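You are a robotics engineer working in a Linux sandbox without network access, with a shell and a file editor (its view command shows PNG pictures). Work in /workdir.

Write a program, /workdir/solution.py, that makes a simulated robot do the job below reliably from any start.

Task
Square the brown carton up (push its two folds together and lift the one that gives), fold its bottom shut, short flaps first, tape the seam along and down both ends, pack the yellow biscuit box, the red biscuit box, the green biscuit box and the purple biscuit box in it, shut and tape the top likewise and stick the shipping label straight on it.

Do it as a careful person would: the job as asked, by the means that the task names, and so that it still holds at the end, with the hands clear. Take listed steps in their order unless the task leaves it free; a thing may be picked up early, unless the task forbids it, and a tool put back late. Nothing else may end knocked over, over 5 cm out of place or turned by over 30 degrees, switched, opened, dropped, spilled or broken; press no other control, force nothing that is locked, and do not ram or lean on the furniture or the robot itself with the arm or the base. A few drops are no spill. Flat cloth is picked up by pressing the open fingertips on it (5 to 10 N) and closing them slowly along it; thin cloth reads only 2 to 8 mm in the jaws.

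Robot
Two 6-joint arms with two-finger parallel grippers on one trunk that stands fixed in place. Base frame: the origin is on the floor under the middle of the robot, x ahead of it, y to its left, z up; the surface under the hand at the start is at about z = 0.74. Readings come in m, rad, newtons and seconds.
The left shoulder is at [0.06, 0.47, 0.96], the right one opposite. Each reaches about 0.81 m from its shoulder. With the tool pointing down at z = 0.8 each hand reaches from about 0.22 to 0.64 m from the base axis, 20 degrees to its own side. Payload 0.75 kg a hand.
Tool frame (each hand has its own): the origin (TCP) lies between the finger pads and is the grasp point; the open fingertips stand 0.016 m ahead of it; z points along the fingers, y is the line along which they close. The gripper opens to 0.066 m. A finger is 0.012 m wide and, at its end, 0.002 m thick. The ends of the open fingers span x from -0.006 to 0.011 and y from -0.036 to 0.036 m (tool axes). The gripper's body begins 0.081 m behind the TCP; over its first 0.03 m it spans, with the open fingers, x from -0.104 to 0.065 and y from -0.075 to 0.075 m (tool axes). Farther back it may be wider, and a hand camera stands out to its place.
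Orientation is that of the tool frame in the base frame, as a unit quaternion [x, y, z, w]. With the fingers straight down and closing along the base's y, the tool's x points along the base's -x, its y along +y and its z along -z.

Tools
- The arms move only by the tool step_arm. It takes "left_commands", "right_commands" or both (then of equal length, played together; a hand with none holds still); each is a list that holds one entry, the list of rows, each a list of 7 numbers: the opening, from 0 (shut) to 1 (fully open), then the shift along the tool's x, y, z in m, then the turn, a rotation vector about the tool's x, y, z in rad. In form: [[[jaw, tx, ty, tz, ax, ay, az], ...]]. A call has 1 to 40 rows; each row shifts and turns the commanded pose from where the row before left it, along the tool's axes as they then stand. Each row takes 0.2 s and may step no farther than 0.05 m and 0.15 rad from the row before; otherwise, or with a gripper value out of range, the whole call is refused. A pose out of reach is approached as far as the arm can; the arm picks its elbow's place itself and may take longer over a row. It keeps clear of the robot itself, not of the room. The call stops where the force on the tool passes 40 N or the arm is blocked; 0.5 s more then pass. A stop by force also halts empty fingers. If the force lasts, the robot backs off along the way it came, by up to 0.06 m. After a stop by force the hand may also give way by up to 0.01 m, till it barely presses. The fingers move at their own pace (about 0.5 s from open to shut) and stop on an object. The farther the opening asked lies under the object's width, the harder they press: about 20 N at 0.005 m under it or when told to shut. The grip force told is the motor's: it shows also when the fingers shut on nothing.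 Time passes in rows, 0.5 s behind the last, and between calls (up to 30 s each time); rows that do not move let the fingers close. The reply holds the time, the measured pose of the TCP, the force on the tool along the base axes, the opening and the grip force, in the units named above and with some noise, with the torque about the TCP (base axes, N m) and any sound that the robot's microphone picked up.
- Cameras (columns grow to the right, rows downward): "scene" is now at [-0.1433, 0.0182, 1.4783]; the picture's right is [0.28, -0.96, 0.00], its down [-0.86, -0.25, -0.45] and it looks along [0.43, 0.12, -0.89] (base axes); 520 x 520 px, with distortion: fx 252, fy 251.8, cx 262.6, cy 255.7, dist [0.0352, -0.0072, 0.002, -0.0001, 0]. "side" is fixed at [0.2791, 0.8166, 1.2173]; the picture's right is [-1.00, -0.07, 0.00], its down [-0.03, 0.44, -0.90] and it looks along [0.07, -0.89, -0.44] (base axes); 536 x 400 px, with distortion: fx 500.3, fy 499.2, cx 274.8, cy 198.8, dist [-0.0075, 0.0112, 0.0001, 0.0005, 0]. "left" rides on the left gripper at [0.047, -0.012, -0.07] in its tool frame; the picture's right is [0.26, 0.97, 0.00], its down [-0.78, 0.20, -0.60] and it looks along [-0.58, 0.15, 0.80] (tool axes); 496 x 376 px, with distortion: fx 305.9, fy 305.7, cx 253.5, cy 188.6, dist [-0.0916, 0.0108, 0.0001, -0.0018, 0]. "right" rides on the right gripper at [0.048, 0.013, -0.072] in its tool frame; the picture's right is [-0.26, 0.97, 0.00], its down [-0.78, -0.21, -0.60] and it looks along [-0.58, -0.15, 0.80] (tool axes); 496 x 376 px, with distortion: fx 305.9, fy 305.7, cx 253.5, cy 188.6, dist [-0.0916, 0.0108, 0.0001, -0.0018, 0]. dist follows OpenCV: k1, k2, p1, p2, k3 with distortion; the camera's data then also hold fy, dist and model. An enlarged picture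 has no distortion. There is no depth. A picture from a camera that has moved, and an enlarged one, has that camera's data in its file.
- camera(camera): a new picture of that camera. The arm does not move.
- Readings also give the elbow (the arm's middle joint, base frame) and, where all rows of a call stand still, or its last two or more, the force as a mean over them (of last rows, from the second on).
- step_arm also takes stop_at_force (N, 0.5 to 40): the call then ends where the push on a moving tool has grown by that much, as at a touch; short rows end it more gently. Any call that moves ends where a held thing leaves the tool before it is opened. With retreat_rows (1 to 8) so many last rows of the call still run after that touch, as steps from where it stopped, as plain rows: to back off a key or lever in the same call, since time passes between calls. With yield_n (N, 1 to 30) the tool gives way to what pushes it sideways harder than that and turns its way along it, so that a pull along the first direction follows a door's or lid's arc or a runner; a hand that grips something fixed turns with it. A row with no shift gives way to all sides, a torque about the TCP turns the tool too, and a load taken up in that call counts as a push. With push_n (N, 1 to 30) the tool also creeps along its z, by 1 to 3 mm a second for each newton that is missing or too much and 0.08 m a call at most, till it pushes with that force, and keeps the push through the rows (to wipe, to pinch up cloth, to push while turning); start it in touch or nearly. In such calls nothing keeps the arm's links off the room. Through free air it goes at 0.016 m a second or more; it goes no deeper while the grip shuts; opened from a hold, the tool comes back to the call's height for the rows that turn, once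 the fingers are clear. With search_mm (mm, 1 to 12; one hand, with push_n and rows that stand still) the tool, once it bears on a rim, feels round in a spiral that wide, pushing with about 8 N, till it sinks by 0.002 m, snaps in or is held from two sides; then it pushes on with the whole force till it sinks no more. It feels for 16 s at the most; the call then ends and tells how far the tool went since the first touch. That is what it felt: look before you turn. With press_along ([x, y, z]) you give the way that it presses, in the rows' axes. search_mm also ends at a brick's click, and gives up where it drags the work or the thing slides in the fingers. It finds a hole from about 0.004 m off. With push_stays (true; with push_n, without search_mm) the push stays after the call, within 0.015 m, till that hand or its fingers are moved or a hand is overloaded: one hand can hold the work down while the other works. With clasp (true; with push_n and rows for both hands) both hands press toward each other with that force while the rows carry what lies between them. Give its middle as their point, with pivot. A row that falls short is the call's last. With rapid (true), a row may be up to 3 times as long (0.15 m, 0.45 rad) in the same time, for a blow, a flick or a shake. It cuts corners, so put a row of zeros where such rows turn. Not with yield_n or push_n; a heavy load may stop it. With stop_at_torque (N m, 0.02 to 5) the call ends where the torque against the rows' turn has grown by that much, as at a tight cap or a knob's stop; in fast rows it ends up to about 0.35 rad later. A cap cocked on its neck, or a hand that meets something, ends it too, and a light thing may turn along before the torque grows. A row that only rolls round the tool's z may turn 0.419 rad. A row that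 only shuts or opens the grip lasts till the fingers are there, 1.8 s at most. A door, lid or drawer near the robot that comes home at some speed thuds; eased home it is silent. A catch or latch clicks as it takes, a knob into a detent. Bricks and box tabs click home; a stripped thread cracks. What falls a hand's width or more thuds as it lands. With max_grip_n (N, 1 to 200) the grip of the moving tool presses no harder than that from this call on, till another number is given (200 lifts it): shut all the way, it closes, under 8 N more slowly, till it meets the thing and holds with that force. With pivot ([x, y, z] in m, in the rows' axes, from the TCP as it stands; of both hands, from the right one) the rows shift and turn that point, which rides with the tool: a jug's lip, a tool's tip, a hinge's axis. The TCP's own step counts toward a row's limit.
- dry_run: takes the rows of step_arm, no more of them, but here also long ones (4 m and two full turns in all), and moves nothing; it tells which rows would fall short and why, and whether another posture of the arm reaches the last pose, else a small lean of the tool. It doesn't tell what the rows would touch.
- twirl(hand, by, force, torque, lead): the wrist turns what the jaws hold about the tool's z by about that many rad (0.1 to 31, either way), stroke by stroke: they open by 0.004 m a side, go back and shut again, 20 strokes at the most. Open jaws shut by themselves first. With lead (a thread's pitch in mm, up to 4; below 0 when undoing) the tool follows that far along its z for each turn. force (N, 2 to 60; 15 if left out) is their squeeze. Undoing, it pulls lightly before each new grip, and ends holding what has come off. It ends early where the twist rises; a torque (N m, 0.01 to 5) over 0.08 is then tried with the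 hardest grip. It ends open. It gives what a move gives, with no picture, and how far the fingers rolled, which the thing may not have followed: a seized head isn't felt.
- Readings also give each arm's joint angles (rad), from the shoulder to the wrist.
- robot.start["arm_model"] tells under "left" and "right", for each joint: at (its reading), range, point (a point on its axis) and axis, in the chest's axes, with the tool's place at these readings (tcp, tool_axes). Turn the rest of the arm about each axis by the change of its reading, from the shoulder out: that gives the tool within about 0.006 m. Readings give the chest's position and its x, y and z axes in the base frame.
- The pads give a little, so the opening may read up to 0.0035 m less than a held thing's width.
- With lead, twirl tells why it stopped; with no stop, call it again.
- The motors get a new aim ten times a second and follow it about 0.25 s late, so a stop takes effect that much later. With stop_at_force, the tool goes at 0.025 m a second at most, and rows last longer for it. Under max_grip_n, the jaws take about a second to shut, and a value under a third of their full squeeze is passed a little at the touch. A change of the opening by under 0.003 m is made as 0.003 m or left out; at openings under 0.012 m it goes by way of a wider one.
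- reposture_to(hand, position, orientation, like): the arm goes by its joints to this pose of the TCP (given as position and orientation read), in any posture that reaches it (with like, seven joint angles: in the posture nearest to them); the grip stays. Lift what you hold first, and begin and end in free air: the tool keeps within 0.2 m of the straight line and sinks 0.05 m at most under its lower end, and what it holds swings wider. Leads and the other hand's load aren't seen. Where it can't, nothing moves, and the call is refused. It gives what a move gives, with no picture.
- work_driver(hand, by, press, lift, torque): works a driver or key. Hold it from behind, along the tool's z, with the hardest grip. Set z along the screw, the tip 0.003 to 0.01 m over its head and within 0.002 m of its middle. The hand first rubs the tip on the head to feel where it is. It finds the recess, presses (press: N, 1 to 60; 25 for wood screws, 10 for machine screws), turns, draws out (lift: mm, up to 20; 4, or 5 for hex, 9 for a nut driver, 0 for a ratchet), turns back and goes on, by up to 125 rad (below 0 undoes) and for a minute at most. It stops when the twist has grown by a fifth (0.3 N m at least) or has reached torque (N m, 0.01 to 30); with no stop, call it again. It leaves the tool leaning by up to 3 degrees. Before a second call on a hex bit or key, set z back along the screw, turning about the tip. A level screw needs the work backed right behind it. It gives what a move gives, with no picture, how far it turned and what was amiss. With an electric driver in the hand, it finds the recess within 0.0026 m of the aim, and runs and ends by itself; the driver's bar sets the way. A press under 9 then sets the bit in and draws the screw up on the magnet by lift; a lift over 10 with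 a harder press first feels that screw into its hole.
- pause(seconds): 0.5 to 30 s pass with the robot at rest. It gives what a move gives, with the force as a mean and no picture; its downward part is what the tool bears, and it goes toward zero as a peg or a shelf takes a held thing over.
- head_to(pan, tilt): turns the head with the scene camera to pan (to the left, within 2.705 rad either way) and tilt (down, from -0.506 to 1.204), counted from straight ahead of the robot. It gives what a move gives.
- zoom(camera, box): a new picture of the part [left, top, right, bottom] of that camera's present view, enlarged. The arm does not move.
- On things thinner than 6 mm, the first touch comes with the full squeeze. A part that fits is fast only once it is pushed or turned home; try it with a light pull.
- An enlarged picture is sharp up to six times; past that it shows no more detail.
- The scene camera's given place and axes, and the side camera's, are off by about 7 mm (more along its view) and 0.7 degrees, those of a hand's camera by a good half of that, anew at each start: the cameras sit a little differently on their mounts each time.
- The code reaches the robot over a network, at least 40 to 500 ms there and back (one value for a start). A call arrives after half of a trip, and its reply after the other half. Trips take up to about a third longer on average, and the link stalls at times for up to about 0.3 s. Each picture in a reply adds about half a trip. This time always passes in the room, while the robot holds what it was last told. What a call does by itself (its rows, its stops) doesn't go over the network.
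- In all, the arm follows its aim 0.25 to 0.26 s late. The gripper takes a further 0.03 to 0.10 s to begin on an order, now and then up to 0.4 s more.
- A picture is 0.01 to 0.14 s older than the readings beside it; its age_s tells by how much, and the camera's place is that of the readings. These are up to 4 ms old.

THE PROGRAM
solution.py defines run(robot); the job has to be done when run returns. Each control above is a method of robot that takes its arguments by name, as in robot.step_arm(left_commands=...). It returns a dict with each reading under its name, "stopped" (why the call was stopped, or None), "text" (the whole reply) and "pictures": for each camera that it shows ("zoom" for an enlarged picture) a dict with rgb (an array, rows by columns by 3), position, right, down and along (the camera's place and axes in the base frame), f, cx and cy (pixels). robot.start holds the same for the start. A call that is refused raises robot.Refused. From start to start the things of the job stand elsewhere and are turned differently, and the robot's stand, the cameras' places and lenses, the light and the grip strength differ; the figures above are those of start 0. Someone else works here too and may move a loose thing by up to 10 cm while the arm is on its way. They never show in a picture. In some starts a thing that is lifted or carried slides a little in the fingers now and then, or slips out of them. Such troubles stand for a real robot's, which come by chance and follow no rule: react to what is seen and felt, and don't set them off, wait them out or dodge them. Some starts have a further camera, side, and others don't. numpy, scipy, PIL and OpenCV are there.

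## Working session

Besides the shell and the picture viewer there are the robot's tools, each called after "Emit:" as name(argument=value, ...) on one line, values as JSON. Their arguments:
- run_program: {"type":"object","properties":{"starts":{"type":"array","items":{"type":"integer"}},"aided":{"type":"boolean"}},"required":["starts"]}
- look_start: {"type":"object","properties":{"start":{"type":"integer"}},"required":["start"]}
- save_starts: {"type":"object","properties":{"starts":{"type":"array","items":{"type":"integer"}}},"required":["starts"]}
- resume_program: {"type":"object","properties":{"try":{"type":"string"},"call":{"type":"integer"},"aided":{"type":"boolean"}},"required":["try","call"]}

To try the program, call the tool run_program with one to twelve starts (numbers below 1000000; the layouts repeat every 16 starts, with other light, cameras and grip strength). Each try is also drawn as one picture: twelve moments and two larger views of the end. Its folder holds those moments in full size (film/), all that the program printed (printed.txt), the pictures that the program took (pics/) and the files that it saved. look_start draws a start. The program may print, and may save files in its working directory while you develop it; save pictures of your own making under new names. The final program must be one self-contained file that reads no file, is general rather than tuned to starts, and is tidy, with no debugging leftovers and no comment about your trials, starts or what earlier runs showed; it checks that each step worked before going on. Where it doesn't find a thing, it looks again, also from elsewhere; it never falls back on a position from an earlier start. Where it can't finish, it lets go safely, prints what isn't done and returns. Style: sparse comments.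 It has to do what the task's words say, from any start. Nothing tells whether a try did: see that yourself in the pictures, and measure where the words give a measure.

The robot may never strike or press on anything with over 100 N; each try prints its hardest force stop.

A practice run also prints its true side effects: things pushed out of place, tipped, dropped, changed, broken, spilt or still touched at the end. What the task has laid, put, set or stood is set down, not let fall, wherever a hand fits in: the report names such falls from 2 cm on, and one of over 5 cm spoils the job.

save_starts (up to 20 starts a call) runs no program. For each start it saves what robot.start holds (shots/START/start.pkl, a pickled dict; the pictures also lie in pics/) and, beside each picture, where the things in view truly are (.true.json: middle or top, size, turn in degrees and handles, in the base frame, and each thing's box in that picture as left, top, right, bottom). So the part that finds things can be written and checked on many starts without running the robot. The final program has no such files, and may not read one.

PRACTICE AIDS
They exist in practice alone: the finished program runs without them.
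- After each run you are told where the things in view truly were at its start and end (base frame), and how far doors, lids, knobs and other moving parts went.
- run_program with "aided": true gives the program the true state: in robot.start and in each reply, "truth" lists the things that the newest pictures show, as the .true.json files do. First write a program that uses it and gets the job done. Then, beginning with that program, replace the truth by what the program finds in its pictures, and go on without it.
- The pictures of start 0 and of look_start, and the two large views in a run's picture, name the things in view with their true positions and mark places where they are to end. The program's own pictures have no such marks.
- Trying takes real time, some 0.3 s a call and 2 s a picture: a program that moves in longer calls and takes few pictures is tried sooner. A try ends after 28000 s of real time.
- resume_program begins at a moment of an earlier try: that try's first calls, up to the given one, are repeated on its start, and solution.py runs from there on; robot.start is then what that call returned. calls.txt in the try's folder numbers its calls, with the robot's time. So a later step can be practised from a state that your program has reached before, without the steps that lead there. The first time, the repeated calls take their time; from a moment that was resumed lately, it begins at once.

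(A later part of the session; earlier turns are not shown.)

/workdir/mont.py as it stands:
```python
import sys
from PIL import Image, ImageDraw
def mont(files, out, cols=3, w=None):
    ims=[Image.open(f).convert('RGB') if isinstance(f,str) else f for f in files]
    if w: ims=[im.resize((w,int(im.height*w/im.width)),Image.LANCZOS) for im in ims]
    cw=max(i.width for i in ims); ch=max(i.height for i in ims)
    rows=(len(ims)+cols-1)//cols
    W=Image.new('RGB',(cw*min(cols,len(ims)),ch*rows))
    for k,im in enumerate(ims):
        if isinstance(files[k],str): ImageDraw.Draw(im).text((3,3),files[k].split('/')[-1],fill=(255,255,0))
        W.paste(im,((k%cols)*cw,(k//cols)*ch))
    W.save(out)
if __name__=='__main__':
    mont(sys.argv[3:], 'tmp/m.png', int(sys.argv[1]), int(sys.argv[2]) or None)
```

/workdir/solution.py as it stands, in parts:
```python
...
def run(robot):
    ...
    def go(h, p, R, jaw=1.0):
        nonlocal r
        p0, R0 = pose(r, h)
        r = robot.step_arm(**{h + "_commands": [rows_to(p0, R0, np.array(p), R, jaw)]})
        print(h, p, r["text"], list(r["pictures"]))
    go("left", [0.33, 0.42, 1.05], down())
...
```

```bash
cd /workdir && cat > src/core.py <<'E'
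import cv2
import numpy as np
from scipy.optimize import least_squares
from scipy.spatial.transform import Rotation as Rot

TABLE = 0.74
TIP = 0.016
HANDS = ("left", "right")
X, Y, Z = np.eye(3)


class Failed(Exception):
    pass


def unit(v):
    v = np.asarray(v, float)
    return v / np.linalg.norm(v)


def turn(axis, deg):
    return Rot.from_rotvec(unit(axis) * np.radians(deg)).as_matrix()


def wrap(deg, period=360.0):
    return (deg + period / 2) % period - period / 2


def frame(R=None, p=(0, 0, 0)):
    T = np.eye(4)
    if R is not None:
        T[:3, :3] = R
    T[:3, 3] = p
    return T


def inv(T):
    return frame(T[:3, :3].T, -T[:3, :3].T @ T[:3, 3])


def at(T, p):
    return np.asarray(p, float) @ T[:3, :3].T + T[:3, 3]


def shifted(T, d):
    return frame(T[:3, :3], T[:3, 3] + d)


def rotvec(R):
    return Rot.from_matrix(R).as_rotvec()


def aim(z, y):
    """Tool axes with the fingers along z, closing along y."""
    z = unit(z)
    y = unit(np.asarray(y, float) - z * (z @ y))
    return np.column_stack([np.cross(y, z), y, z])


def tip_at(p, R, side=0.0):
    """Tool pose that puts the fingertips at p."""
    return frame(R, np.asarray(p, float) - R @ [0, side, TIP])


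def blend(A, B, s):
    R = A[:3, :3] @ Rot.from_rotvec(s * rotvec(A[:3, :3].T @ B[:3, :3])).as_matrix()
    return frame(R, A[:3, 3] + s * (B[:3, 3] - A[:3, 3]))


SHOULDER = {"left": np.array([0.06, 0.47, 0.96]), "right": np.array([0.06, -0.47, 0.96])}
UPPER, FORE, WRIST, CROOK = np.hypot(0.3, 0.06), 0.3, 0.1997, np.arctan2(0.06, 0.3)
LIMITS = np.array([[-3.054, 3.054], [-1.815, 1.221], [0.035, 3.106], [-3.054, 3.054], [-1.832, 2.199], [-3.054, 3.054]])


def joints_for(hand, T, near=None):
    """The six joint angles for a tool pose (wrist branch nearest to near), or None."""
    s = 1.0 if hand == "right" else -1.0
    w = T[:3, 3] - WRIST * T[:3, 2] - SHOULDER[hand]
    head, r, d = np.arctan2(w[1], w[0]), np.hypot(w[0], w[1]), np.linalg.norm(w)
    if not abs(UPPER - FORE) < d < UPPER + FORE:
        return None
    lean = np.arctan2(r, w[2]) - np.arccos((UPPER ** 2 + d * d - FORE ** 2) / (2 * UPPER * d))
    dip = np.arctan2(UPPER * np.cos(lean) - w[2], r - UPPER * np.sin(lean))
    M = (turn(Z, np.degrees(head)) @ turn(Y, np.degrees(dip) + 90)).T @ T[:3, :3]
    bend = np.arccos(np.clip(M[2, 2], -1, 1))
    a, b = np.arctan2(M[1, 2], M[0, 2]), np.arctan2(M[2, 1], -M[2, 0])
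    options = []
    for roll, pitch, spin in ((a, bend, b), (a + np.pi, -bend, b + np.pi)):
        q = np.array([s * head, lean - CROOK, dip + np.pi / 2 - lean + CROOK, s * roll, pitch, s * spin])
        q[[3, 5]] = wrap(q[[3, 5]], 2 * np.pi)
        options.append(q)
    near = np.array([0, 0, 0, 0, 1.0, options[0][5]]) if near is None else near
    return min(options, key=lambda q: np.abs(q - near)[3:].sum())


def slack(q):
    return -1.0 if q is None else min((q - LIMITS[:, 0]).min(), (LIMITS[:, 1] - q).min())


class View:
    """A picture with its camera."""

    def __init__(self, pic, fix=None):
        self.rgb = pic["rgb"]
        self.K = np.array([[pic["f"], 0, pic["cx"]], [0, pic.get("fy", pic["f"]), pic["cy"]], [0, 0, 1.0]])
        self.dist = np.array(pic.get("dist", np.zeros(5)), float)
        R = Rot.from_matrix(np.column_stack([pic["right"], pic["down"], pic["along"]])).as_matrix()
        self.told = frame(R, pic["position"])
        self.T = self.told if fix is None else self.told @ fix

    def project(self, P):
        c = at(inv(self.T), P)
        x, y = c[..., 0] / c[..., 2], c[..., 1] / c[..., 2]
        k1, k2, p1, p2 = self.dist[:4]
        r2 = x * x + y * y
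        k = 1 + k1 * r2 + k2 * r2 * r2
        u = x * k + 2 * p1 * x * y + p2 * (r2 + 2 * x * x)
        v = y * k + p1 * (r2 + 2 * y * y) + 2 * p2 * x * y
        return np.stack([self.K[0, 0] * u + self.K[0, 2], self.K[1, 1] * v + self.K[1, 2]], -1)

    def rays(self, uv):
        n = cv2.undistortPoints(np.asarray(uv, float).reshape(-1, 1, 2), self.K, self.dist).reshape(-1, 2)
        return np.column_stack([n, np.ones(len(n))]) @ self.T[:3, :3].T

    def on_plane(self, uv, z):
        d = self.rays(uv)
        return self.T[:3, 3] + d * ((z - self.T[2, 3]) / d[:, 2])[:, None]


class Rig:
    """The two arms, commanded by poses in the base frame."""

    def __init__(self, robot):
        self.robot = robot
        self.reply = robot.start
        self.cmd = {h: self.pose(h) for h in HANDS}
        self.jaw = {h: 1.0 for h in HANDS}

    def pose(self, hand):
        return frame(Rot.from_quat(self.reply[hand + "_orientation"]).as_matrix(), self.reply[hand + "_position"])

    def joints(self, hand):
        return np.delete(np.array(self.reply[hand + "_joint angles"]), 2)

    def force(self, hand):
        return np.array(self.reply[hand + "_ft_force"])

    def opening(self, hand):
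        return self.reply[hand + "_opening"]

    def move(self, left=None, right=None, speed=0.2, spin=0.7, jaw=None, rest=0, **options):
        """Play both hands through their poses together; jaw maps a hand to its opening."""
        self.jaw.update(jaw or {})
        paths = {h: list(np.reshape(p, (-1, 4, 4))) for h, p in zip(HANDS, (left, right)) if p is not None}
        for h in jaw or {}:
            paths.setdefault(h, [self.cmd[h]])
        legs = max(map(len, paths.values()))
        steps = {h: [self.cmd[h]] for h in paths}
        for i in range(legs):
            ends = {h: (steps[h][-1], p[min(i, len(p) - 1)]) for h, p in paths.items()}
            n = max(max(np.linalg.norm(B[:3, 3] - A[:3, 3]) / min(0.2 * speed, 0.049),
                        np.linalg.norm(rotvec(A[:3, :3].T @ B[:3, :3])) / min(0.2 * spin, 0.147))
                    for A, B in ends.values())
            n = max(1, int(np.ceil(n - 1e-6)))
            for h, (A, B) in ends.items():
                steps[h] += [blend(A, B, (k + 1) / n) for k in range(n)]
        for s in steps.values():
            s += [s[-1]] * rest
        total = len(next(iter(steps.values()))) - 1
        for first in range(0, total, 40):
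            last = min(first + 40, total)
            rows = {}
            for h, s in steps.items():
                deltas = [inv(s[k]) @ s[k + 1] for k in range(first, last)]
                rows[h + "_commands"] = [[[float(v) for v in (self.jaw[h], *D[:3, 3], *rotvec(D[:3, :3]))] for D in deltas]]
            self.reply = self.robot.step_arm(**rows, **options)
            if self.reply["stopped"]:
                for h in steps:
                    self.cmd[h] = self.pose(h)
                return self.reply["stopped"]
            for h, s in steps.items():
                self.cmd[h] = s[last]
        return None

    def go(self, hand, path, jaw=None, **options):
        return self.move(**{hand: path}, jaw=None if jaw is None else {hand: jaw}, **options)
E
cat > src/dev.py <<'E'
import json, pickle, os
np.set_printoptions(precision=4, suppress=True, linewidth=200)
_LOG = open("log.txt", "w")
def log(*a):
    print(*a, file=_LOG, flush=True)
def truth(rig, reply=None):
    return {t["name"].replace("brown carton ", "").replace(" biscuit box", ""): t for t in (reply or rig.reply).get("truth", [])}
def state(rig, tag="", hands=HANDS):
    for h in hands:
        P = rig.pose(h); C = rig.cmd[h]
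        log(f"{tag} t={rig.reply['time_s']} {h[0]} tip", at(P, [0, 0, TIP]), "err mm", np.round(1000 * (P[:3, 3] - C[:3, 3]), 1), "deg", np.round(np.degrees(rotvec(P[:3, :3] @ C[:3, :3].T)), 1), "F", rig.force(h), "o", rig.opening(h), rig.reply[h + "_grip_force"], rig.reply["stopped"] or "")
    extra = [l for l in rig.reply["text"].split("\n") if not l.startswith(("time_s", "left_", "right_", "chest", "head", "left joints", "right joints", "truth"))]
    if extra: log("   ", extra)
def carton(rig, tag=""):
    t = truth(rig)
    c = t.get("brown carton")
    log(tag, "carton", c and (c["centre"], c["yaw"], c["tilt"]), {k.replace(" flap", "").replace("bottom", "b").replace("top", "t").replace(" ", "_"): v["now"] for k, v in t.items() if "now" in v})
_N = [0]
def snap(rig, tag, P=(0.35, -0.05, 0.8), w=0.22, cams=("scene", "side")):
    from PIL import Image
    for c in cams:
        if c in HANDS:
            r = rig.robot.camera(camera=c); pic = r["pictures"][c]
        else:
            if not hasattr(rig, "_full"): rig._full = {}
            if c not in rig._full:
                try: rig._full[c] = rig.robot.camera(camera=c)["pictures"][c]
                except rig.robot.Refused: continue
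            v = View(rig._full[c]); uv = v.project(np.array(P)); H, W = v.rgb.shape[:2]
            s = w * v.K[0, 0] / np.linalg.norm(v.T[:3, 3] - P); sy = min(s * H / W, H / 2); s = sy * W / H
            u0 = np.clip(uv[0] - s, 0, W - 2 * s); v0 = np.clip(uv[1] - sy, 0, H - 2 * sy)
            r = rig.robot.zoom(camera=c, box=[int(u0), int(v0), int(u0 + 2 * s), int(v0 + 2 * sy)]); pic = r["pictures"]["zoom"]
        Image.fromarray(pic["rgb"]).save(f"s{_N[0]:02d}_{tag}_{c}.png")
        if "truth" in r: rig.reply["truth"] = r["truth"]
    _N[0] += 1
E
cat > b.sh <<'E'
#!/bin/bash
# build a practice solution.py from parts
cd /workdir; cat "$@" > solution.py; python3 -c "import ast;ast.parse(open('solution.py').read())"
E
chmod +x b.sh
cat > src/exp.py <<'E'
def run(robot):
    rig = Rig(robot)
    for h in HANDS: log(h, rig.joints(h), joints_for(h, rig.pose(h)))
    rig.reply = robot.head_to(pan=-0.08, tilt=0.95)
    RL = aim([0, -0.2, -1], [1, 0, 0]); RR = aim([0, 0.2, -1], [-1, 0, 0])
    rig.move(tip_at([0.33, 0.125, 0.8], RL), tip_at([0.33, -0.255, 0.8], RR)); state(rig, "above")
    for h in HANDS: log(h, rig.joints(h), joints_for(h, rig.pose(h)))
    for i in range(3):
        rig.move(rig.cmd["left"], rig.cmd["right"], rest=2); state(rig, "still")
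    snap(rig, "above", w=0.28)
    for z in (0.76, 0.75, 0.745, 0.74, 0.735, 0.73):
        rig.move(tip_at([0.33, 0.125, z], RL), tip_at([0.33, -0.255, z], RR), speed=0.05, rest=2); state(rig, f"z{z}")
    snap(rig, "down", w=0.28, cams=("scene", "side", "left", "right"))
    carton(rig)
    rig.move(tip_at([0.33, 0.125, 0.741], RL), tip_at([0.33, -0.255, 0.741], RR), speed=0.05, rest=2); state(rig)
    for d in (0.015, 0.025, 0.03, 0.035):
        rig.move(tip_at([0.33, 0.125 - d, 0.741], RL), tip_at([0.33, -0.255 + d, 0.741], RR), speed=0.03, rest=2); state(rig, f"d{d}"); carton(rig)
    snap(rig, "push", w=0.28)
    for th in (10, 20, 30, 45, 60, 75, 90):
        a = np.radians(th)
        rig.move(right=tip_at([0.33, -0.098 + 0.012 - 0.134 * np.cos(a), 0.741 + 0.11 * np.sin(a)], RR), speed=0.04, rest=1); state(rig, f"th{th}"); carton(rig)
        if th in (20, 60, 90): snap(rig, f"th{th}", w=0.28)
    rig.move(shifted(rig.cmd["left"], [0, 0.02, 0.01]), shifted(rig.cmd["right"], [0, -0.08, 0.03]), speed=0.04, rest=5); carton(rig, "released")
    snap(rig, "rel", w=0.28)
    carton(rig, "released")
E
./b.sh src/core.py src/dev.py src/exp.py
```

```text
(no output)
```

Emit:
run_program(starts=[3], aided=true)

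```text
start 3: the program ran to its end; ended at 45 s after 42 calls; force stops 3, the hardest at 40 N; side effects: parcel label is still touched; picture: runs/003_start3/film.png
truly, at the start (base frame, m): brown carton middle [0.33, 0.002, 0.742], turned -90.0 degrees; yellow biscuit box middle [0.529, 0.051, 0.756], turned -179.0 degrees; brown carton inside top [0.29, 0.002, 0.811], turned -90.0 degrees; red biscuit box middle [0.515, -0.021, 0.756], turned -1.0 degrees; green biscuit box middle [0.515, -0.105, 0.756], turned 1.0 degrees; purple biscuit box middle [0.541, -0.204, 0.756], turned 139.0 degrees; shipping label middle [0.433, 0.2, 0.815], turned -90.0 degrees; brown carton back wall middle [0.33, -0.132, 0.75], turned to 178.0 degrees (shut 90.0, open 0.0); brown carton right wall middle [0.33, -0.165, 0.744], turned to 2.0 degrees (shut 90.0, open 0.0); brown carton back bottom flap middle [0.25, -0.132, 0.75], turned to 0.0 degrees (shut 90.0, open 0.0); brown carton back top flap middle [0.41, -0.132, 0.75], turned to 0.0 degrees (shut 90.0, open 0.0); brown carton right bottom flap middle [0.254, -0.165, 0.744], turned to -0.0 degrees (shut 90.0, open 0.0); brown carton right top flap middle [0.406, -0.165, 0.744], turned to -0.0 degrees (shut 90.0, open 0.0); brown carton left bottom flap middle [0.254, 0.035, 0.748], turned to 0.0 degrees (shut 90.0, open 0.0); brown carton front bottom flap middle [0.25, 0.002, 0.742], turned to 0.0 degrees (shut 90.0, open 0.0); red tape gun middle [0.383, -0.327, 0.769], turned 0.0 degrees
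truly, at the end (base frame, m): brown carton middle [0.353, 0.035, 0.742], turned -88.0 degrees; yellow biscuit box middle [0.529, 0.051, 0.756], turned -179.0 degrees; brown carton inside top [0.313, 0.034, 0.811], turned -88.0 degrees; red biscuit box middle [0.515, -0.021, 0.756], turned -1.0 degrees; green biscuit box middle [0.517, -0.105, 0.756], turned 1.0 degrees; purple biscuit box middle [0.541, -0.204, 0.756], turned 139.0 degrees; shipping label middle [0.436, 0.207, 0.821], turned -99.0 degrees; brown carton left wall middle [0.352, 0.068, 0.748], turned to 2.0 degrees (shut 90.0, open 0.0); brown carton left top flap middle [0.428, 0.07, 0.748], turned to 0.2 degrees (shut 90.0, open 0.0); brown carton left bottom flap middle [0.276, 0.065, 0.748], turned to 0.0 degrees (shut 90.0, open 0.0); label feeder middle [0.471, 0.2, 0.777], turned -90.0 degrees; red tape gun middle [0.389, -0.335, 0.769], turned -4.0 degrees; brown carton front top flap middle [0.433, 0.038, 0.742], turned to -0.0 degrees (shut 90.0, open 0.0); brown carton front bottom flap middle [0.273, 0.033, 0.742], turned to 0.3 degrees (shut 90.0, open 0.0); cashew cookie middle [0.341, 0.337, 0.759], turned 4.0 degrees; brown carton right wall middle [0.358, -0.133, 0.744], turned to 2.0 degrees (shut 90.0, open 0.0)
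truly, parts that move: brown carton back wall turns from 90 (shut) to 0 (open) degrees: 178 at the start, 178 to 178 on the way, 178 at the end; brown carton right wall turns from 90 (shut) to 0 (open) degrees: 2 at the start, 2 to 2 on the way, 2 at the end; brown carton back bottom flap turns from 90 (shut) to 0 (open) degrees: 0 at the start, 0 to 0 on the way, 0 at the end; brown carton back top flap turns from 90 (shut) to 0 (open) degrees: 0 at the start, 0 to 0 on the way, 0 at the end; brown carton right bottom flap turns from 90 (shut) to 0 (open) degrees: -0 at the start, -0 to -0 on the way, 0 at the end; brown carton right top flap turns from 90 (shut) to 0 (open) degrees: -0 at the start, -0 to -0 on the way, -0 at the end; brown carton left bottom flap turns from 90 (shut) to 0 (open) degrees: 0 at the start, 0 to 0 on the way, 0 at the end; brown carton front bottom flap turns from 90 (shut) to 0 (open) degrees: 0 at the start, 0 to 0.3 on the way, 0.3 at the end
```

```bash
cd /workdir && R=runs/003_start3; ls $R; cut -c1-230 $R/log.txt | head -44; python3 mont.py 3 520 $R/s00_above_scene.png $R/s00_above_side.png $R/s01_down_scene.png $R/s01_down_side.png $R/s01_down_left.png $R/s01_down_right.png
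```

```text
calls.txt
film
film.png
log.txt
pics
printed.txt
s00_above_scene.png
s00_above_side.png
s01_down_left.png
s01_down_right.png
s01_down_scene.png
s01_down_side.png
s02_push_scene.png
s02_push_side.png
s03_th20_scene.png
s03_th20_side.png
s04_th60_scene.png
s04_th60_side.png
s05_th90_scene.png
s05_th90_side.png
s06_rel_scene.png
s06_rel_side.png
solution.py
left [1.052 0.267 1.192 0.    1.703 1.047] [ 1.0534  0.2672  1.1932 -0.0013  1.7035  1.0493]
right [0.895 0.236 1.365 0.002 1.564 0.892] [0.8957 0.2324 1.3683 0.0009 1.5622 0.8917]
above t=4.3 l tip [0.3301 0.1202 0.8063] err mm [ 0.1 -4.6  6.2] deg [-0.7 -0.  -0. ] F [ 1.  -1.4  2.6] o 0.0659 0.1 
above t=4.3 r tip [ 0.3317 -0.2483  0.8063] err mm [1.6 6.4 6.2] deg [ 0.9 -0.5  0.4] F [1.1 1.4 4.5] o 0.0659 0.2 
left [ 0.846  0.422  1.845  0.208  0.728 -0.871] [ 0.8459  0.4198  1.8467  0.209   0.728  -0.871 ]
right [ 0.578  0.215  2.196  0.297  0.63  -1.232] [ 0.5779  0.2135  2.1972  0.298   0.6284 -1.2342]
still t=5.5 l tip [0.3301 0.1205 0.8059] err mm [ 0.1 -4.3  5.9] deg [-0.6 -0.1  0. ] F [ 0.7 -0.8  2.6] o 0.0659 0.0 
still t=5.5 r tip [ 0.3316 -0.2484  0.8056] err mm [1.5 6.3 5.5] deg [ 0.9 -0.5  0.3] F [1.  1.4 3. ] o 0.0659 0.0 
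still t=6.7 l tip [0.33   0.1207 0.8058] err mm [ 0.  -4.1  5.7] deg [-0.7 -0.  -0. ] F [-0.4 -1.   3.8] o 0.0659 0.1 
still t=6.7 r tip [ 0.3314 -0.2485  0.8054] err mm [1.3 6.2 5.3] deg [ 0.9 -0.4  0.3] F [0.1 1.  3.7] o 0.0659 0.1 
still t=7.9 l tip [0.3299 0.1204 0.8056] err mm [-0.1 -4.4  5.5] deg [-0.7 -0.  -0. ] F [ 0.2 -1.1  2.1] o 0.0659 0.0 
still t=7.9 r tip [ 0.3313 -0.2487  0.8053] err mm [1.2 6.  5.2] deg [ 0.8 -0.4  0.3] F [0.7 0.6 3.3] o 0.0659 0.0 
z0.76 t=10.7 l tip [0.3318 0.1196 0.7658] err mm [ 1.7 -5.2  5.7] deg [-0.7 -0.1  0.3] F [ 0.3 -1.5  3.5] o 0.0659 0.0 
z0.76 t=10.7 r tip [ 0.3319 -0.249   0.765 ] err mm [1.8 5.7 4.9] deg [ 0.9 -0.5  0.4] F [0.9 2.2 3.6] o 0.0659 0.0 
z0.75 t=11.8 l tip [0.3314 0.1202 0.7552] err mm [ 1.4 -4.6  5.1] deg [-0.7 -0.1  0.2] F [ 0.  -1.9  3.7] o 0.0659 0.1 
z0.75 t=11.8 r tip [ 0.3323 -0.2481  0.7567] err mm [2.2 6.6 6.6] deg [ 1.  -0.5  0.3] F [-2.1  0.6  7. ] o 0.0655 0.1 
z0.745 t=13.1 l tip [0.3315 0.1202 0.7495] err mm [ 1.5 -4.6  4.5] deg [-0.6 -0.1  0.2] F [ 0.5 -0.3  3.9] o 0.0659 0.1 
z0.745 t=13.1 r tip [ 0.3321 -0.2476  0.7514] err mm [2.  7.1 6.3] deg [ 1.1 -0.6  0.6] F [-2.4  0.9  6.8] o 0.0655 0.1 
z0.74 t=14.2 l tip [0.3317 0.1202 0.745 ] err mm [ 1.6 -4.6  4.9] deg [-0.7 -0.1  0.3] F [ 0.2 -0.8  3.2] o 0.0659 0.0 
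z0.74 t=14.2 r tip [ 0.332  -0.2476  0.747 ] err mm [1.9 7.1 6.9] deg [ 1.1 -0.6  0.6] F [-1.7  1.   7.1] o 0.0655 0.1 
z0.735 t=15.4 l tip [0.3309 0.1207 0.7401] err mm [ 0.9 -4.1  5.1] deg [-0.5  0.   0.2] F [-3.5  1.9  8.8] o 0.0655 0.0 
z0.735 t=15.4 r tip [ 0.3337 -0.2465  0.7435] err mm [3.5 8.1 8.4] deg [ 1.2 -1.1  0.9] F [-2.4 -0.5  9.7] o 0.0659 0.0 
z0.73 t=16.6 l tip [0.3314 0.1206 0.7403] err mm [ 1.4 -4.2 10.2] deg [-0.7  0.   0.5] F [-5.9  7.  16.4] o 0.0651 0.0 
z0.73 t=16.6 r tip [ 0.334  -0.2458  0.7428] err mm [ 3.8  8.8 12.7] deg [ 1.4 -1.2  1.3] F [-6.5 -3.5 22.8] o 0.0659 0.0 
 carton ([0.33, 0.002, 0.742], -90.0, 0) {'left_wall': 2.0, 'right_wall': 2.0, 'right_t': -0.0, 'left_t': 0.0, 'left_b': 0.0, 'right_b': -0.0, 'back_wall': 178.0, 'back_t': 0.0}
 t=19.2 l tip [0.3303 0.1219 0.7402] err mm [ 0.4 -3.  -0.8] deg [-0.3  0.2 -0.1] F [ 1.4 -1.1 -1.1] o 0.0659 0.0 
 t=19.2 r tip [ 0.3309 -0.248   0.743 ] err mm [0.9 6.7 1.9] deg [ 0.8 -0.3  0.7] F [ 1.5  2.6 -1. ] o 0.0659 0.1 
d0.015 t=20.8 l tip [0.3302 0.111  0.7443] err mm [0.3 1.1 3.3] deg [-0.3  0.3  0.2] F [-5.   6.6  1.5] o 0.0659 0.0 
d0.015 t=20.8 r tip [ 0.3308 -0.2401  0.7437] err mm [ 0.8 -0.3  2.7] deg [ 0.6 -0.1 -0. ] F [-4.8 -5.4  2.3] o 0.0659 0.1 
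 carton ([0.33, 0.002, 0.742], -90.0, 0) {'left_wall': 2.0, 'right_wall': 2.0, 'left_t': 0.0, 'left_b': 0.0, 'right_t': -0.0, 'right_b': -0.0, 'back_wall': 178.0, 'front_t': 0.0}
d0.025 t=22.2 l tip [0.3314 0.1033 0.7441] err mm [1.5 3.4 3.1] deg [-0.1  0.3  0.2] F [-5.3  9.3  6. ] o 0.0659 0.2 
d0.025 t=22.2 r tip [ 0.33   -0.2333  0.7436] err mm [ 0.  -3.5  2.6] deg [ 0.5  0.1 -0.1] F [-6.6 -9.   5.6] o 0.0659 0.0 
 carton ([0.33, 0.0, 0.742], -90.0, 0) {'left_wall': 2.0, 'right_wall': 2.0, 'left_t': 0.0, 'right_t': -0.0, 'back_wall': 178.0, 'left_b': 0.0, 'right_b': -0.0, 'front_t': 0.0}
d0.03 t=23.4 l tip [0.3319 0.1034 0.7439] err mm [2.  8.3 2.9] deg [0.4 0.5 0.1] F [-6.3 14.2  8.9] o 0.0659 0.2 
d0.03 t=23.4 r tip [ 0.3302 -0.2334  0.7434] err mm [ 0.3 -8.4  2.4] deg [-0.   0.4 -0. ] F [ -6.7 -13.6   8.7] o 0.0659 0.1 
 carton ([0.331, 0.0, 0.742], -90.0, 0) {'left_wall': 2.0, 'right_wall': 2.0, 'left_t': 0.0, 'right_t': -0.0, 'back_wall': 178.0, 'left_b': 0.0, 'right_b': 0.0, 'front_t': 0.0}
d0.035 t=24.6 l tip [0.333  0.1035 0.7435] err mm [ 3.2 13.2  2.5] deg [1.2 0.9 0.2] F [-9.  19.7 13.8] o 0.0659 0.0 
d0.035 t=24.6 r tip [ 0.3304 -0.2333  0.7429] err mm [  0.6 -13.3   1.9] deg [-0.3  0.8  0.2] F [ -8.8 -17.8  13.1] o 0.0659 0.1 
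 carton ([0.331, 0.0, 0.742], -90.0, 0) {'left_wall': 2.0, 'right_wall': 2.0, 'left_t': 0.0, 'right_t': -0.0, 'back_wall': 178.0, 'left_b': 0.0, 'right_b': 0.0, 'front_t': 0.0}
th10 t=26.6 l tip [0.3336 0.1031 0.7434] err mm [ 3.8 12.8  2.4] deg [1.1 0.8 0.1] F [-6.8 17.3 12.6] o 0.0659 0.1 
th10 t=26.6 r tip [ 0.3302 -0.2342  0.7502] err mm [  0.6 -15.9  -9.9] deg [-1.3  1.5 -0.4] F [ -0.3 -11.   -6. ] o 0.0659 0.0 
 carton ([0.331, 0.0, 0.744], -90.0, 1) {'left_wall': 2.0, 'right_wall': 2.0, 'left_t': 0.0, 'right_t': -0.0, 'back_wall': 178.0, 'left_b': 0.0, 'right_b': 0.0, 'front_t': 0.0}
th20 t=28.0 l tip [0.3339 0.1031 0.7433] err mm [ 4.1 12.8  2.4] deg [1.2 0.7 0.1] F [-7.1 17.3 13.2] o 0.0659 0.2 
th20 t=28.0 r tip [ 0.3316 -0.2335  0.7675] err mm [  2.  -21.1 -11. ] deg [-1.7  1.7 -0.5] F [  0.  -13.8  -6.3] o 0.0659 0.0 
```

View /workdir/tmp/m.png

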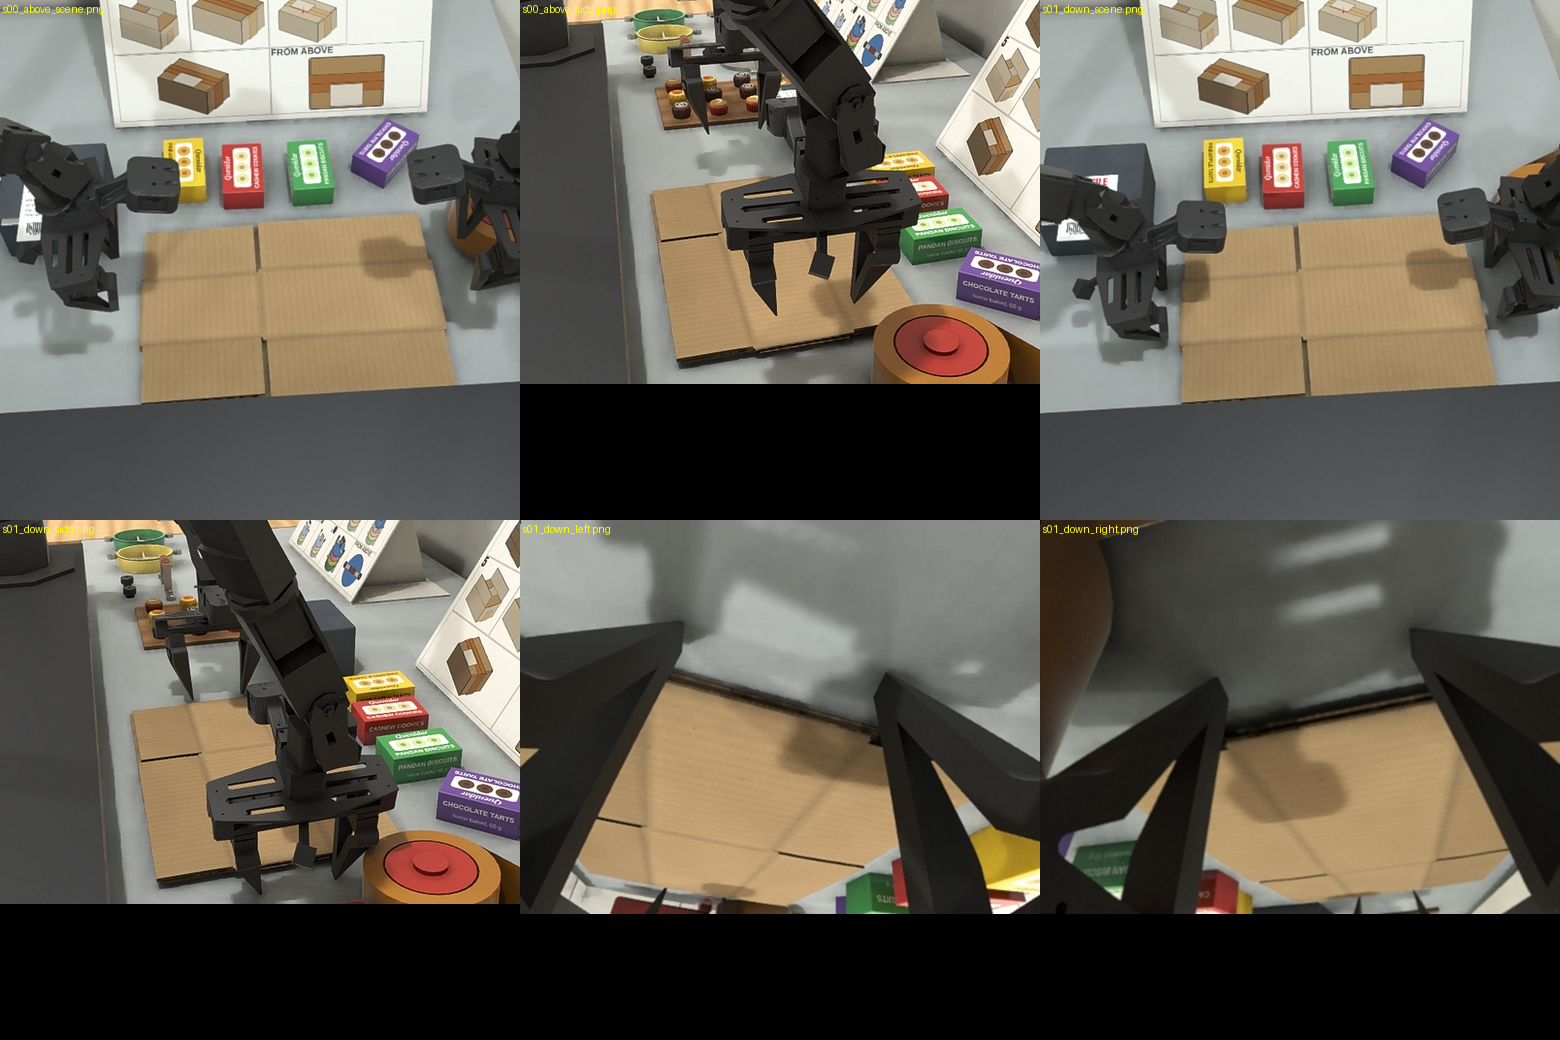

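```bash
cd /workdir && R=runs/003_start3; cut -c1-200 $R/log.txt | tail -n +45; python3 mont.py 3 520 $R/s03_th20_scene.png $R/s04_th60_scene.png $R/s05_th90_scene.png $R/s03_th20_side.png  $R/s04_th60_side.png $R/s05_th90_side.png
```

```text
 carton ([0.332, 0.0, 0.749], -90.0, 4) {'left_wall': 2.0, 'right_wall': 2.0, 'left_t': 0.0, 'right_t': -0.0, 'left_b': 0.0, 'back_wall': 178.0, 'right_b': 0.0, 'front_t': 0.0}
th30 t=30.0 l tip [0.3343 0.1032 0.7436] err mm [ 4.5 12.9  2.7] deg [1.2 0.7 0.1] F [-5.4 18.1 14. ] o 0.0659 0.1 
th30 t=30.0 r tip [ 0.3331 -0.232   0.7825] err mm [  3.6 -29.2 -13.4] deg [-2.6  1.8 -0.6] F [ -1.1 -19.2  -5.5] o 0.0659 0.0 
 carton ([0.333, 0.0, 0.753], -90.0, 7) {'left_wall': 2.0, 'right_wall': 2.0, 'left_t': 0.0, 'left_b': 0.0, 'right_t': -0.0, 'back_wall': 178.0, 'right_b': 0.0, 'front_t': 0.0}
th45 t=31.6 l tip [0.3373 0.1074 0.7432] err mm [ 7.5 17.   2.3] deg [1.6 0.9 0.8] F [-5.7 20.  17.2] o 0.0659 0.0 
th45 t=31.6 r tip [ 0.3409 -0.2261  0.8017] err mm [ 11.4 -44.2 -16.9] deg [-4.1  1.8 -0.9] F [ -0.5 -28.7  -2.3] o 0.0659 0.1 
 carton ([0.337, 0.005, 0.759], -89.0, 10) {'left_wall': 2.1, 'right_wall': 2.0, 'left_t': 0.0, 'left_b': 0.0, 'right_t': -0.0, 'back_wall': 178.0, 'right_b': 0.0, 'front_t': 0.0, 'front_b': 0.1}
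th60 t=33.3 l tip [0.3423 0.1141 0.7436] err mm [12.6 23.6  2.7] deg [1.9 1.3 1.7] F [0.4 1.2 4.7] o 0.0659 0.1 stopped in row 6 (right hand): the force on the tool passed its limit at 40 N (the readi
th60 t=33.3 r tip [ 0.3531 -0.2179  0.8171] err mm [0. 0. 0.] deg [0. 0. 0.] F [2.4 1.5 0. ] o 0.0659 0.0 stopped in row 6 (right hand): the force on the tool passed its limit at 40 N (the readings ar
    ['stops so far: 1, the hardest at 40 N', 'stopped in row 6 (right hand): the force on the tool passed its limit at 40 N (the readings are from after the stop); the commanded pose is now the measur
 carton ([0.344, 0.013, 0.764], -88.0, 13) {'left_wall': 2.0, 'right_wall': 2.0, 'left_t': 0.0, 'left_b': 0.0, 'right_t': -0.0, 'back_wall': 178.0, 'right_b': 0.0, 'front_t': 0.0, 'front_b': 0.1}
th75 t=37.0 l tip [0.3511 0.1327 0.7437] err mm [21.5 41.8  2.8] deg [3.4 1.8 2.1] F [-0.7  0.6  4.1] o 0.0655 0.0 stopped in row 13 (right hand): the force on the tool passed its limit at 40 N (the r
th75 t=37.0 r tip [ 0.3639 -0.1962  0.8339] err mm [0. 0. 0.] deg [0. 0. 0.] F [2.5 2.1 0.6] o 0.0659 0.1 stopped in row 13 (right hand): the force on the tool passed its limit at 40 N (the readings a
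    ['stops so far: 2, the hardest at 40 N', 'stopped in row 13 (right hand): the force on the tool passed its limit at 40 N (the readings are from after the stop); the commanded pose is now the measu
 carton ([0.354, 0.032, 0.769], -88.0, 16) {'left_wall': 2.0, 'right_wall': 2.0, 'left_t': 0.0, 'left_b': 0.0, 'right_t': -0.0, 'right_b': 0.0, 'back_wall': 178.0, 'front_t': 0.0, 'front_b': 0.1}
th90 t=39.7 l tip [0.3506 0.1404 0.7435] err mm [21.2 49.2  2.7] deg [4.5 2.5 2. ] F [-1.9  1.7  5.4] o 0.064 0.1 stopped in row 11 (right hand): the force on the tool passed its limit at 40 N (the re
th90 t=39.7 r tip [ 0.3673 -0.1889  0.8333] err mm [0. 0. 0.] deg [0. 0. 0.] F [4.9 4.2 0.4] o 0.0659 0.1 stopped in row 11 (right hand): the force on the tool passed its limit at 40 N (the readings a
    ['stops so far: 3, the hardest at 40 N', 'stopped in row 11 (right hand): the force on the tool passed its limit at 40 N (the readings are from after the stop); the commanded pose is now the measu
 carton ([0.355, 0.04, 0.769], -87.0, 16) {'left_wall': 2.0, 'right_wall': 2.0, 'left_t': 0.2, 'left_b': 0.0, 'right_t': -0.0, 'right_b': 0.0, 'back_wall': 178.0, 'front_t': 0.0, 'front_b': 0.1}
released carton ([0.353, 0.035, 0.742], -88.0, 0) {'left_wall': 2.0, 'left_t': 0.2, 'left_b': 0.0, 'front_t': -0.0, 'front_b': 0.3, 'right_wall': 2.0}
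released carton ([0.353, 0.035, 0.742], -88.0, 0) {'left_wall': 2.0, 'left_t': 0.2, 'left_b': 0.0, 'front_t': -0.0, 'front_b': 0.3, 'right_wall': 2.0}
```

View /workdir/tmp/m.png

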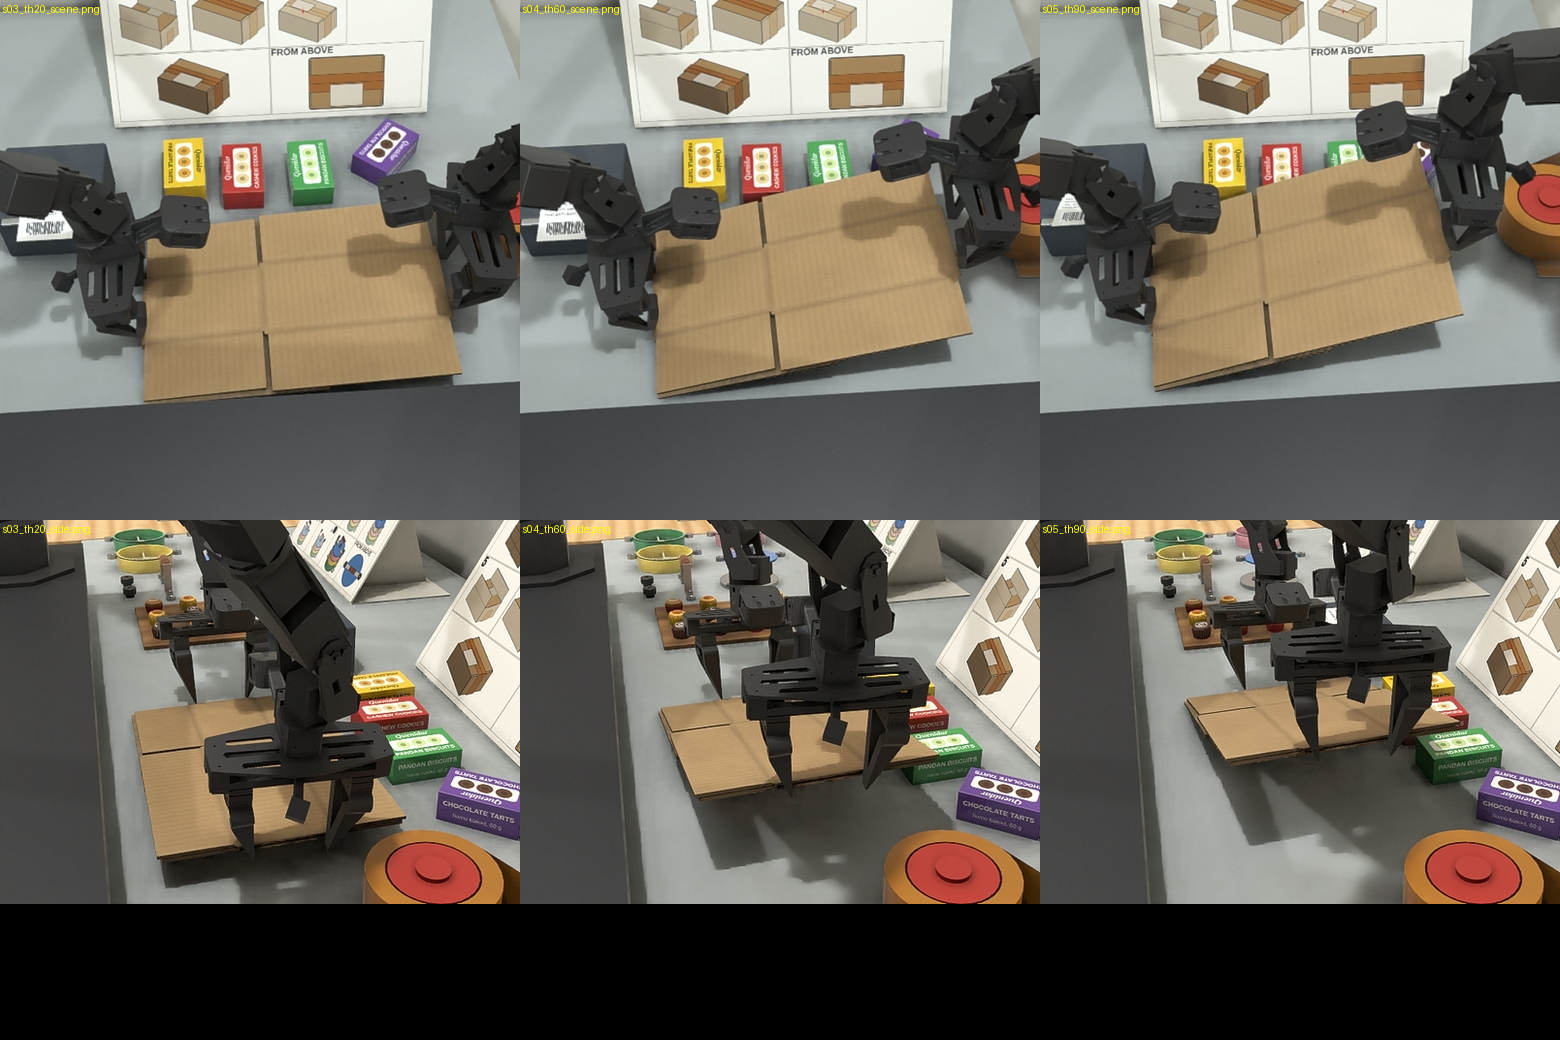

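```bash
cd /workdir && cat >> src/dev.py <<'E'
class Counter:
    """Counts calls so that checkpoints can be resumed."""
    def __init__(self, robot, n=0):
        self._r, self.n, self.start, self.Refused = robot, n, robot.start, robot.Refused
    def __getattr__(self, k):
        f = getattr(self._r, k)
        def call(**kw):
            self.n += 1
            return f(**kw)
        return call
def mark(rig, name, **extra):
    d = {k: v for k, v in rig.__dict__.items() if k not in ("robot",)}
    pickle.dump((rig.robot.n, d, extra), open(f"cp_{name}.pkl", "wb"))
    log(f"## checkpoint {name}: call {rig.robot.n}")
def begin(robot, cp=None, cls=None):
    rig = (cls or Rig)(Counter(robot))
    extra = {}
    if cp:
        n, d, extra = pickle.load(open("/workdir/runs/" + cp, "rb"))
        rig.__dict__.update(d); rig.robot.n = n
    return rig, extra
E
cat > src/exp.py <<'E'
def run(robot):
    rig, _ = begin(robot)
    rig.reply = rig.robot.head_to(pan=-0.08, tilt=0.95)
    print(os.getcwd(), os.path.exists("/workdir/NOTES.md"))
    yA, yC = 0.102, -0.232
    def poses(tl, tr, d, zl, zr, x=0.32):
        RL = aim([0, -np.tan(np.radians(tl)), -1], [1, 0, 0]); RR = aim([0, np.tan(np.radians(tr)), -1], [-1, 0, 0])
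        return tip_at([x, yA + 0.007 - d, zl], RL), tip_at([x, yC - 0.007 + d, zr], RR)
    rig.move(*poses(0, 0, -0.01, 0.8, 0.8))
    rig.move(*poses(0, 0, -0.01, 0.745, 0.745), speed=0.08)
    rig.robot.zoom(camera="right", box=[150, 100, 400, 290]); rig.robot.zoom(camera="left", box=[100, 100, 350, 290])
    snap(rig, "down", P=(0.33, -0.23, 0.745), w=0.06, cams=("side",))
    snap(rig, "down", w=0.28, cams=("scene",))
    mark(rig, "down")
    for tl, tr in ((0, 0), (-10, -10), (-10, 10), (10, -10)):
        rig.move(*poses(tl, tr, -0.008, 0.745, 0.745), speed=0.05)
        rig.move(*poses(tl, tr, -0.008, 0.738, 0.738), speed=0.05, rest=1)
        for d in (0.006, 0.012, 0.02):
            rig.move(*poses(tl, tr, d, 0.739, 0.739), speed=0.03, rest=1); state(rig, f"{tl} {tr} d{d}"); carton(rig)
        for zr in (0.76, 0.78):
            rig.move(*poses(tl, tr, 0.02, 0.739, zr), speed=0.03, rest=1); carton(rig, f"z{zr}")
        rig.move(*poses(tl, tr, 0.008, 0.739, 0.78), speed=0.03, rest=1); state(rig); carton(rig, "light")
        if truth(rig)["right wall"]["now"] > 5: break
        rig.move(*poses(tl, tr, 0.008, 0.739, 0.742), speed=0.04)
        rig.move(*poses(tl, tr, -0.008, 0.742, 0.742), speed=0.04)
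    snap(rig, "end", w=0.28)
E
./b.sh src/core.py src/dev.py src/exp.py
```

```text
(no output)
```

Emit:
run_program(starts=[3], aided=true)

```text
start 3: the program ran to its end; ended at 58 s after 51 calls; force stops 0; side effects: parcel back is still touched; parcel back bottom is still touched; picture: runs/004_start3/film.png
truly, at the start (base frame, m): brown carton middle [0.33, 0.002, 0.742], turned -90.0 degrees; yellow biscuit box middle [0.529, 0.051, 0.756], turned -179.0 degrees; brown carton inside top [0.29, 0.002, 0.811], turned -90.0 degrees; red biscuit box middle [0.515, -0.021, 0.756], turned -1.0 degrees; green biscuit box middle [0.515, -0.105, 0.756], turned 1.0 degrees; purple biscuit box middle [0.541, -0.204, 0.756], turned 139.0 degrees; shipping label middle [0.433, 0.2, 0.815], turned -90.0 degrees; brown carton back wall middle [0.33, -0.132, 0.75], turned to 178.0 degrees (shut 90.0, open 0.0); brown carton right wall middle [0.33, -0.165, 0.744], turned to 2.0 degrees (shut 90.0, open 0.0); brown carton back bottom flap middle [0.25, -0.132, 0.75], turned to 0.0 degrees (shut 90.0, open 0.0); brown carton back top flap middle [0.41, -0.132, 0.75], turned to 0.0 degrees (shut 90.0, open 0.0); brown carton right bottom flap middle [0.254, -0.165, 0.744], turned to -0.0 degrees (shut 90.0, open 0.0); brown carton right top flap middle [0.406, -0.165, 0.744], turned to -0.0 degrees (shut 90.0, open 0.0); brown carton left bottom flap middle [0.254, 0.035, 0.748], turned to 0.0 degrees (shut 90.0, open 0.0); brown carton front bottom flap middle [0.25, 0.002, 0.742], turned to 0.0 degrees (shut 90.0, open 0.0); red tape gun middle [0.383, -0.327, 0.769], turned 0.0 degrees
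truly, at the end (base frame, m): brown carton middle [0.35, -0.021, 0.745], turned -90.0 degrees; yellow biscuit box middle [0.529, 0.051, 0.756], turned -179.0 degrees; brown carton inside top [0.31, -0.024, 0.814], turned -90.0 degrees; red biscuit box middle [0.515, -0.021, 0.756], turned -1.0 degrees; green biscuit box middle [0.515, -0.105, 0.756], turned 1.0 degrees; purple biscuit box middle [0.541, -0.204, 0.756], turned 139.0 degrees; shipping label middle [0.433, 0.2, 0.815], turned -90.0 degrees; brown carton right wall middle [0.35, -0.189, 0.742], turned to 2.0 degrees (shut 90.0, open 0.0); brown carton right bottom flap middle [0.274, -0.189, 0.742], turned to 0.0 degrees (shut 90.0, open 0.0); brown carton back wall middle [0.35, -0.156, 0.749], turned to 178.0 degrees (shut 90.0, open 0.0); brown carton back bottom flap middle [0.27, -0.156, 0.749], turned to 0.4 degrees (shut 90.0, open 0.0); brown carton left wall middle [0.35, 0.011, 0.753], turned to 2.0 degrees (shut 90.0, open 0.0); brown carton left bottom flap middle [0.274, 0.011, 0.752], turned to 0.5 degrees (shut 90.0, open 0.0); brown carton right top flap middle [0.427, -0.189, 0.742], turned to 0.2 degrees (shut 90.0, open 0.0); red tape gun middle [0.383, -0.327, 0.769], turned 0.0 degrees; brown carton back top flap middle [0.43, -0.156, 0.749], turned to 0.1 degrees (shut 90.0, open 0.0)
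truly, parts that move: brown carton back wall turns from 90 (shut) to 0 (open) degrees: 178 at the start, 178 to 178 on the way, 178 at the end; brown carton right wall turns from 90 (shut) to 0 (open) degrees: 2 at the start, 2 to 2 on the way, 2 at the end; brown carton back bottom flap turns from 90 (shut) to 0 (open) degrees: 0 at the start, 0 to 0.4 on the way, 0.4 at the end; brown carton back top flap turns from 90 (shut) to 0 (open) degrees: 0 at the start, 0 to 0.1 on the way, 0.1 at the end; brown carton right bottom flap turns from 90 (shut) to 0 (open) degrees: -0 at the start, -0 to 0.2 on the way, 0 at the end; brown carton right top flap turns from 90 (shut) to 0 (open) degrees: -0 at the start, -0 to 0.2 on the way, 0.2 at the end; brown carton left bottom flap turns from 90 (shut) to 0 (open) degrees: 0 at the start, -0.1 to 0.5 on the way, 0.5 at the end; brown carton front bottom flap turns from 90 (shut) to 0 (open) degrees: 0 at the start, -0.1 to 0.2 on the way, -0.1 at the end
/workdir/runs/004_start3 True
```

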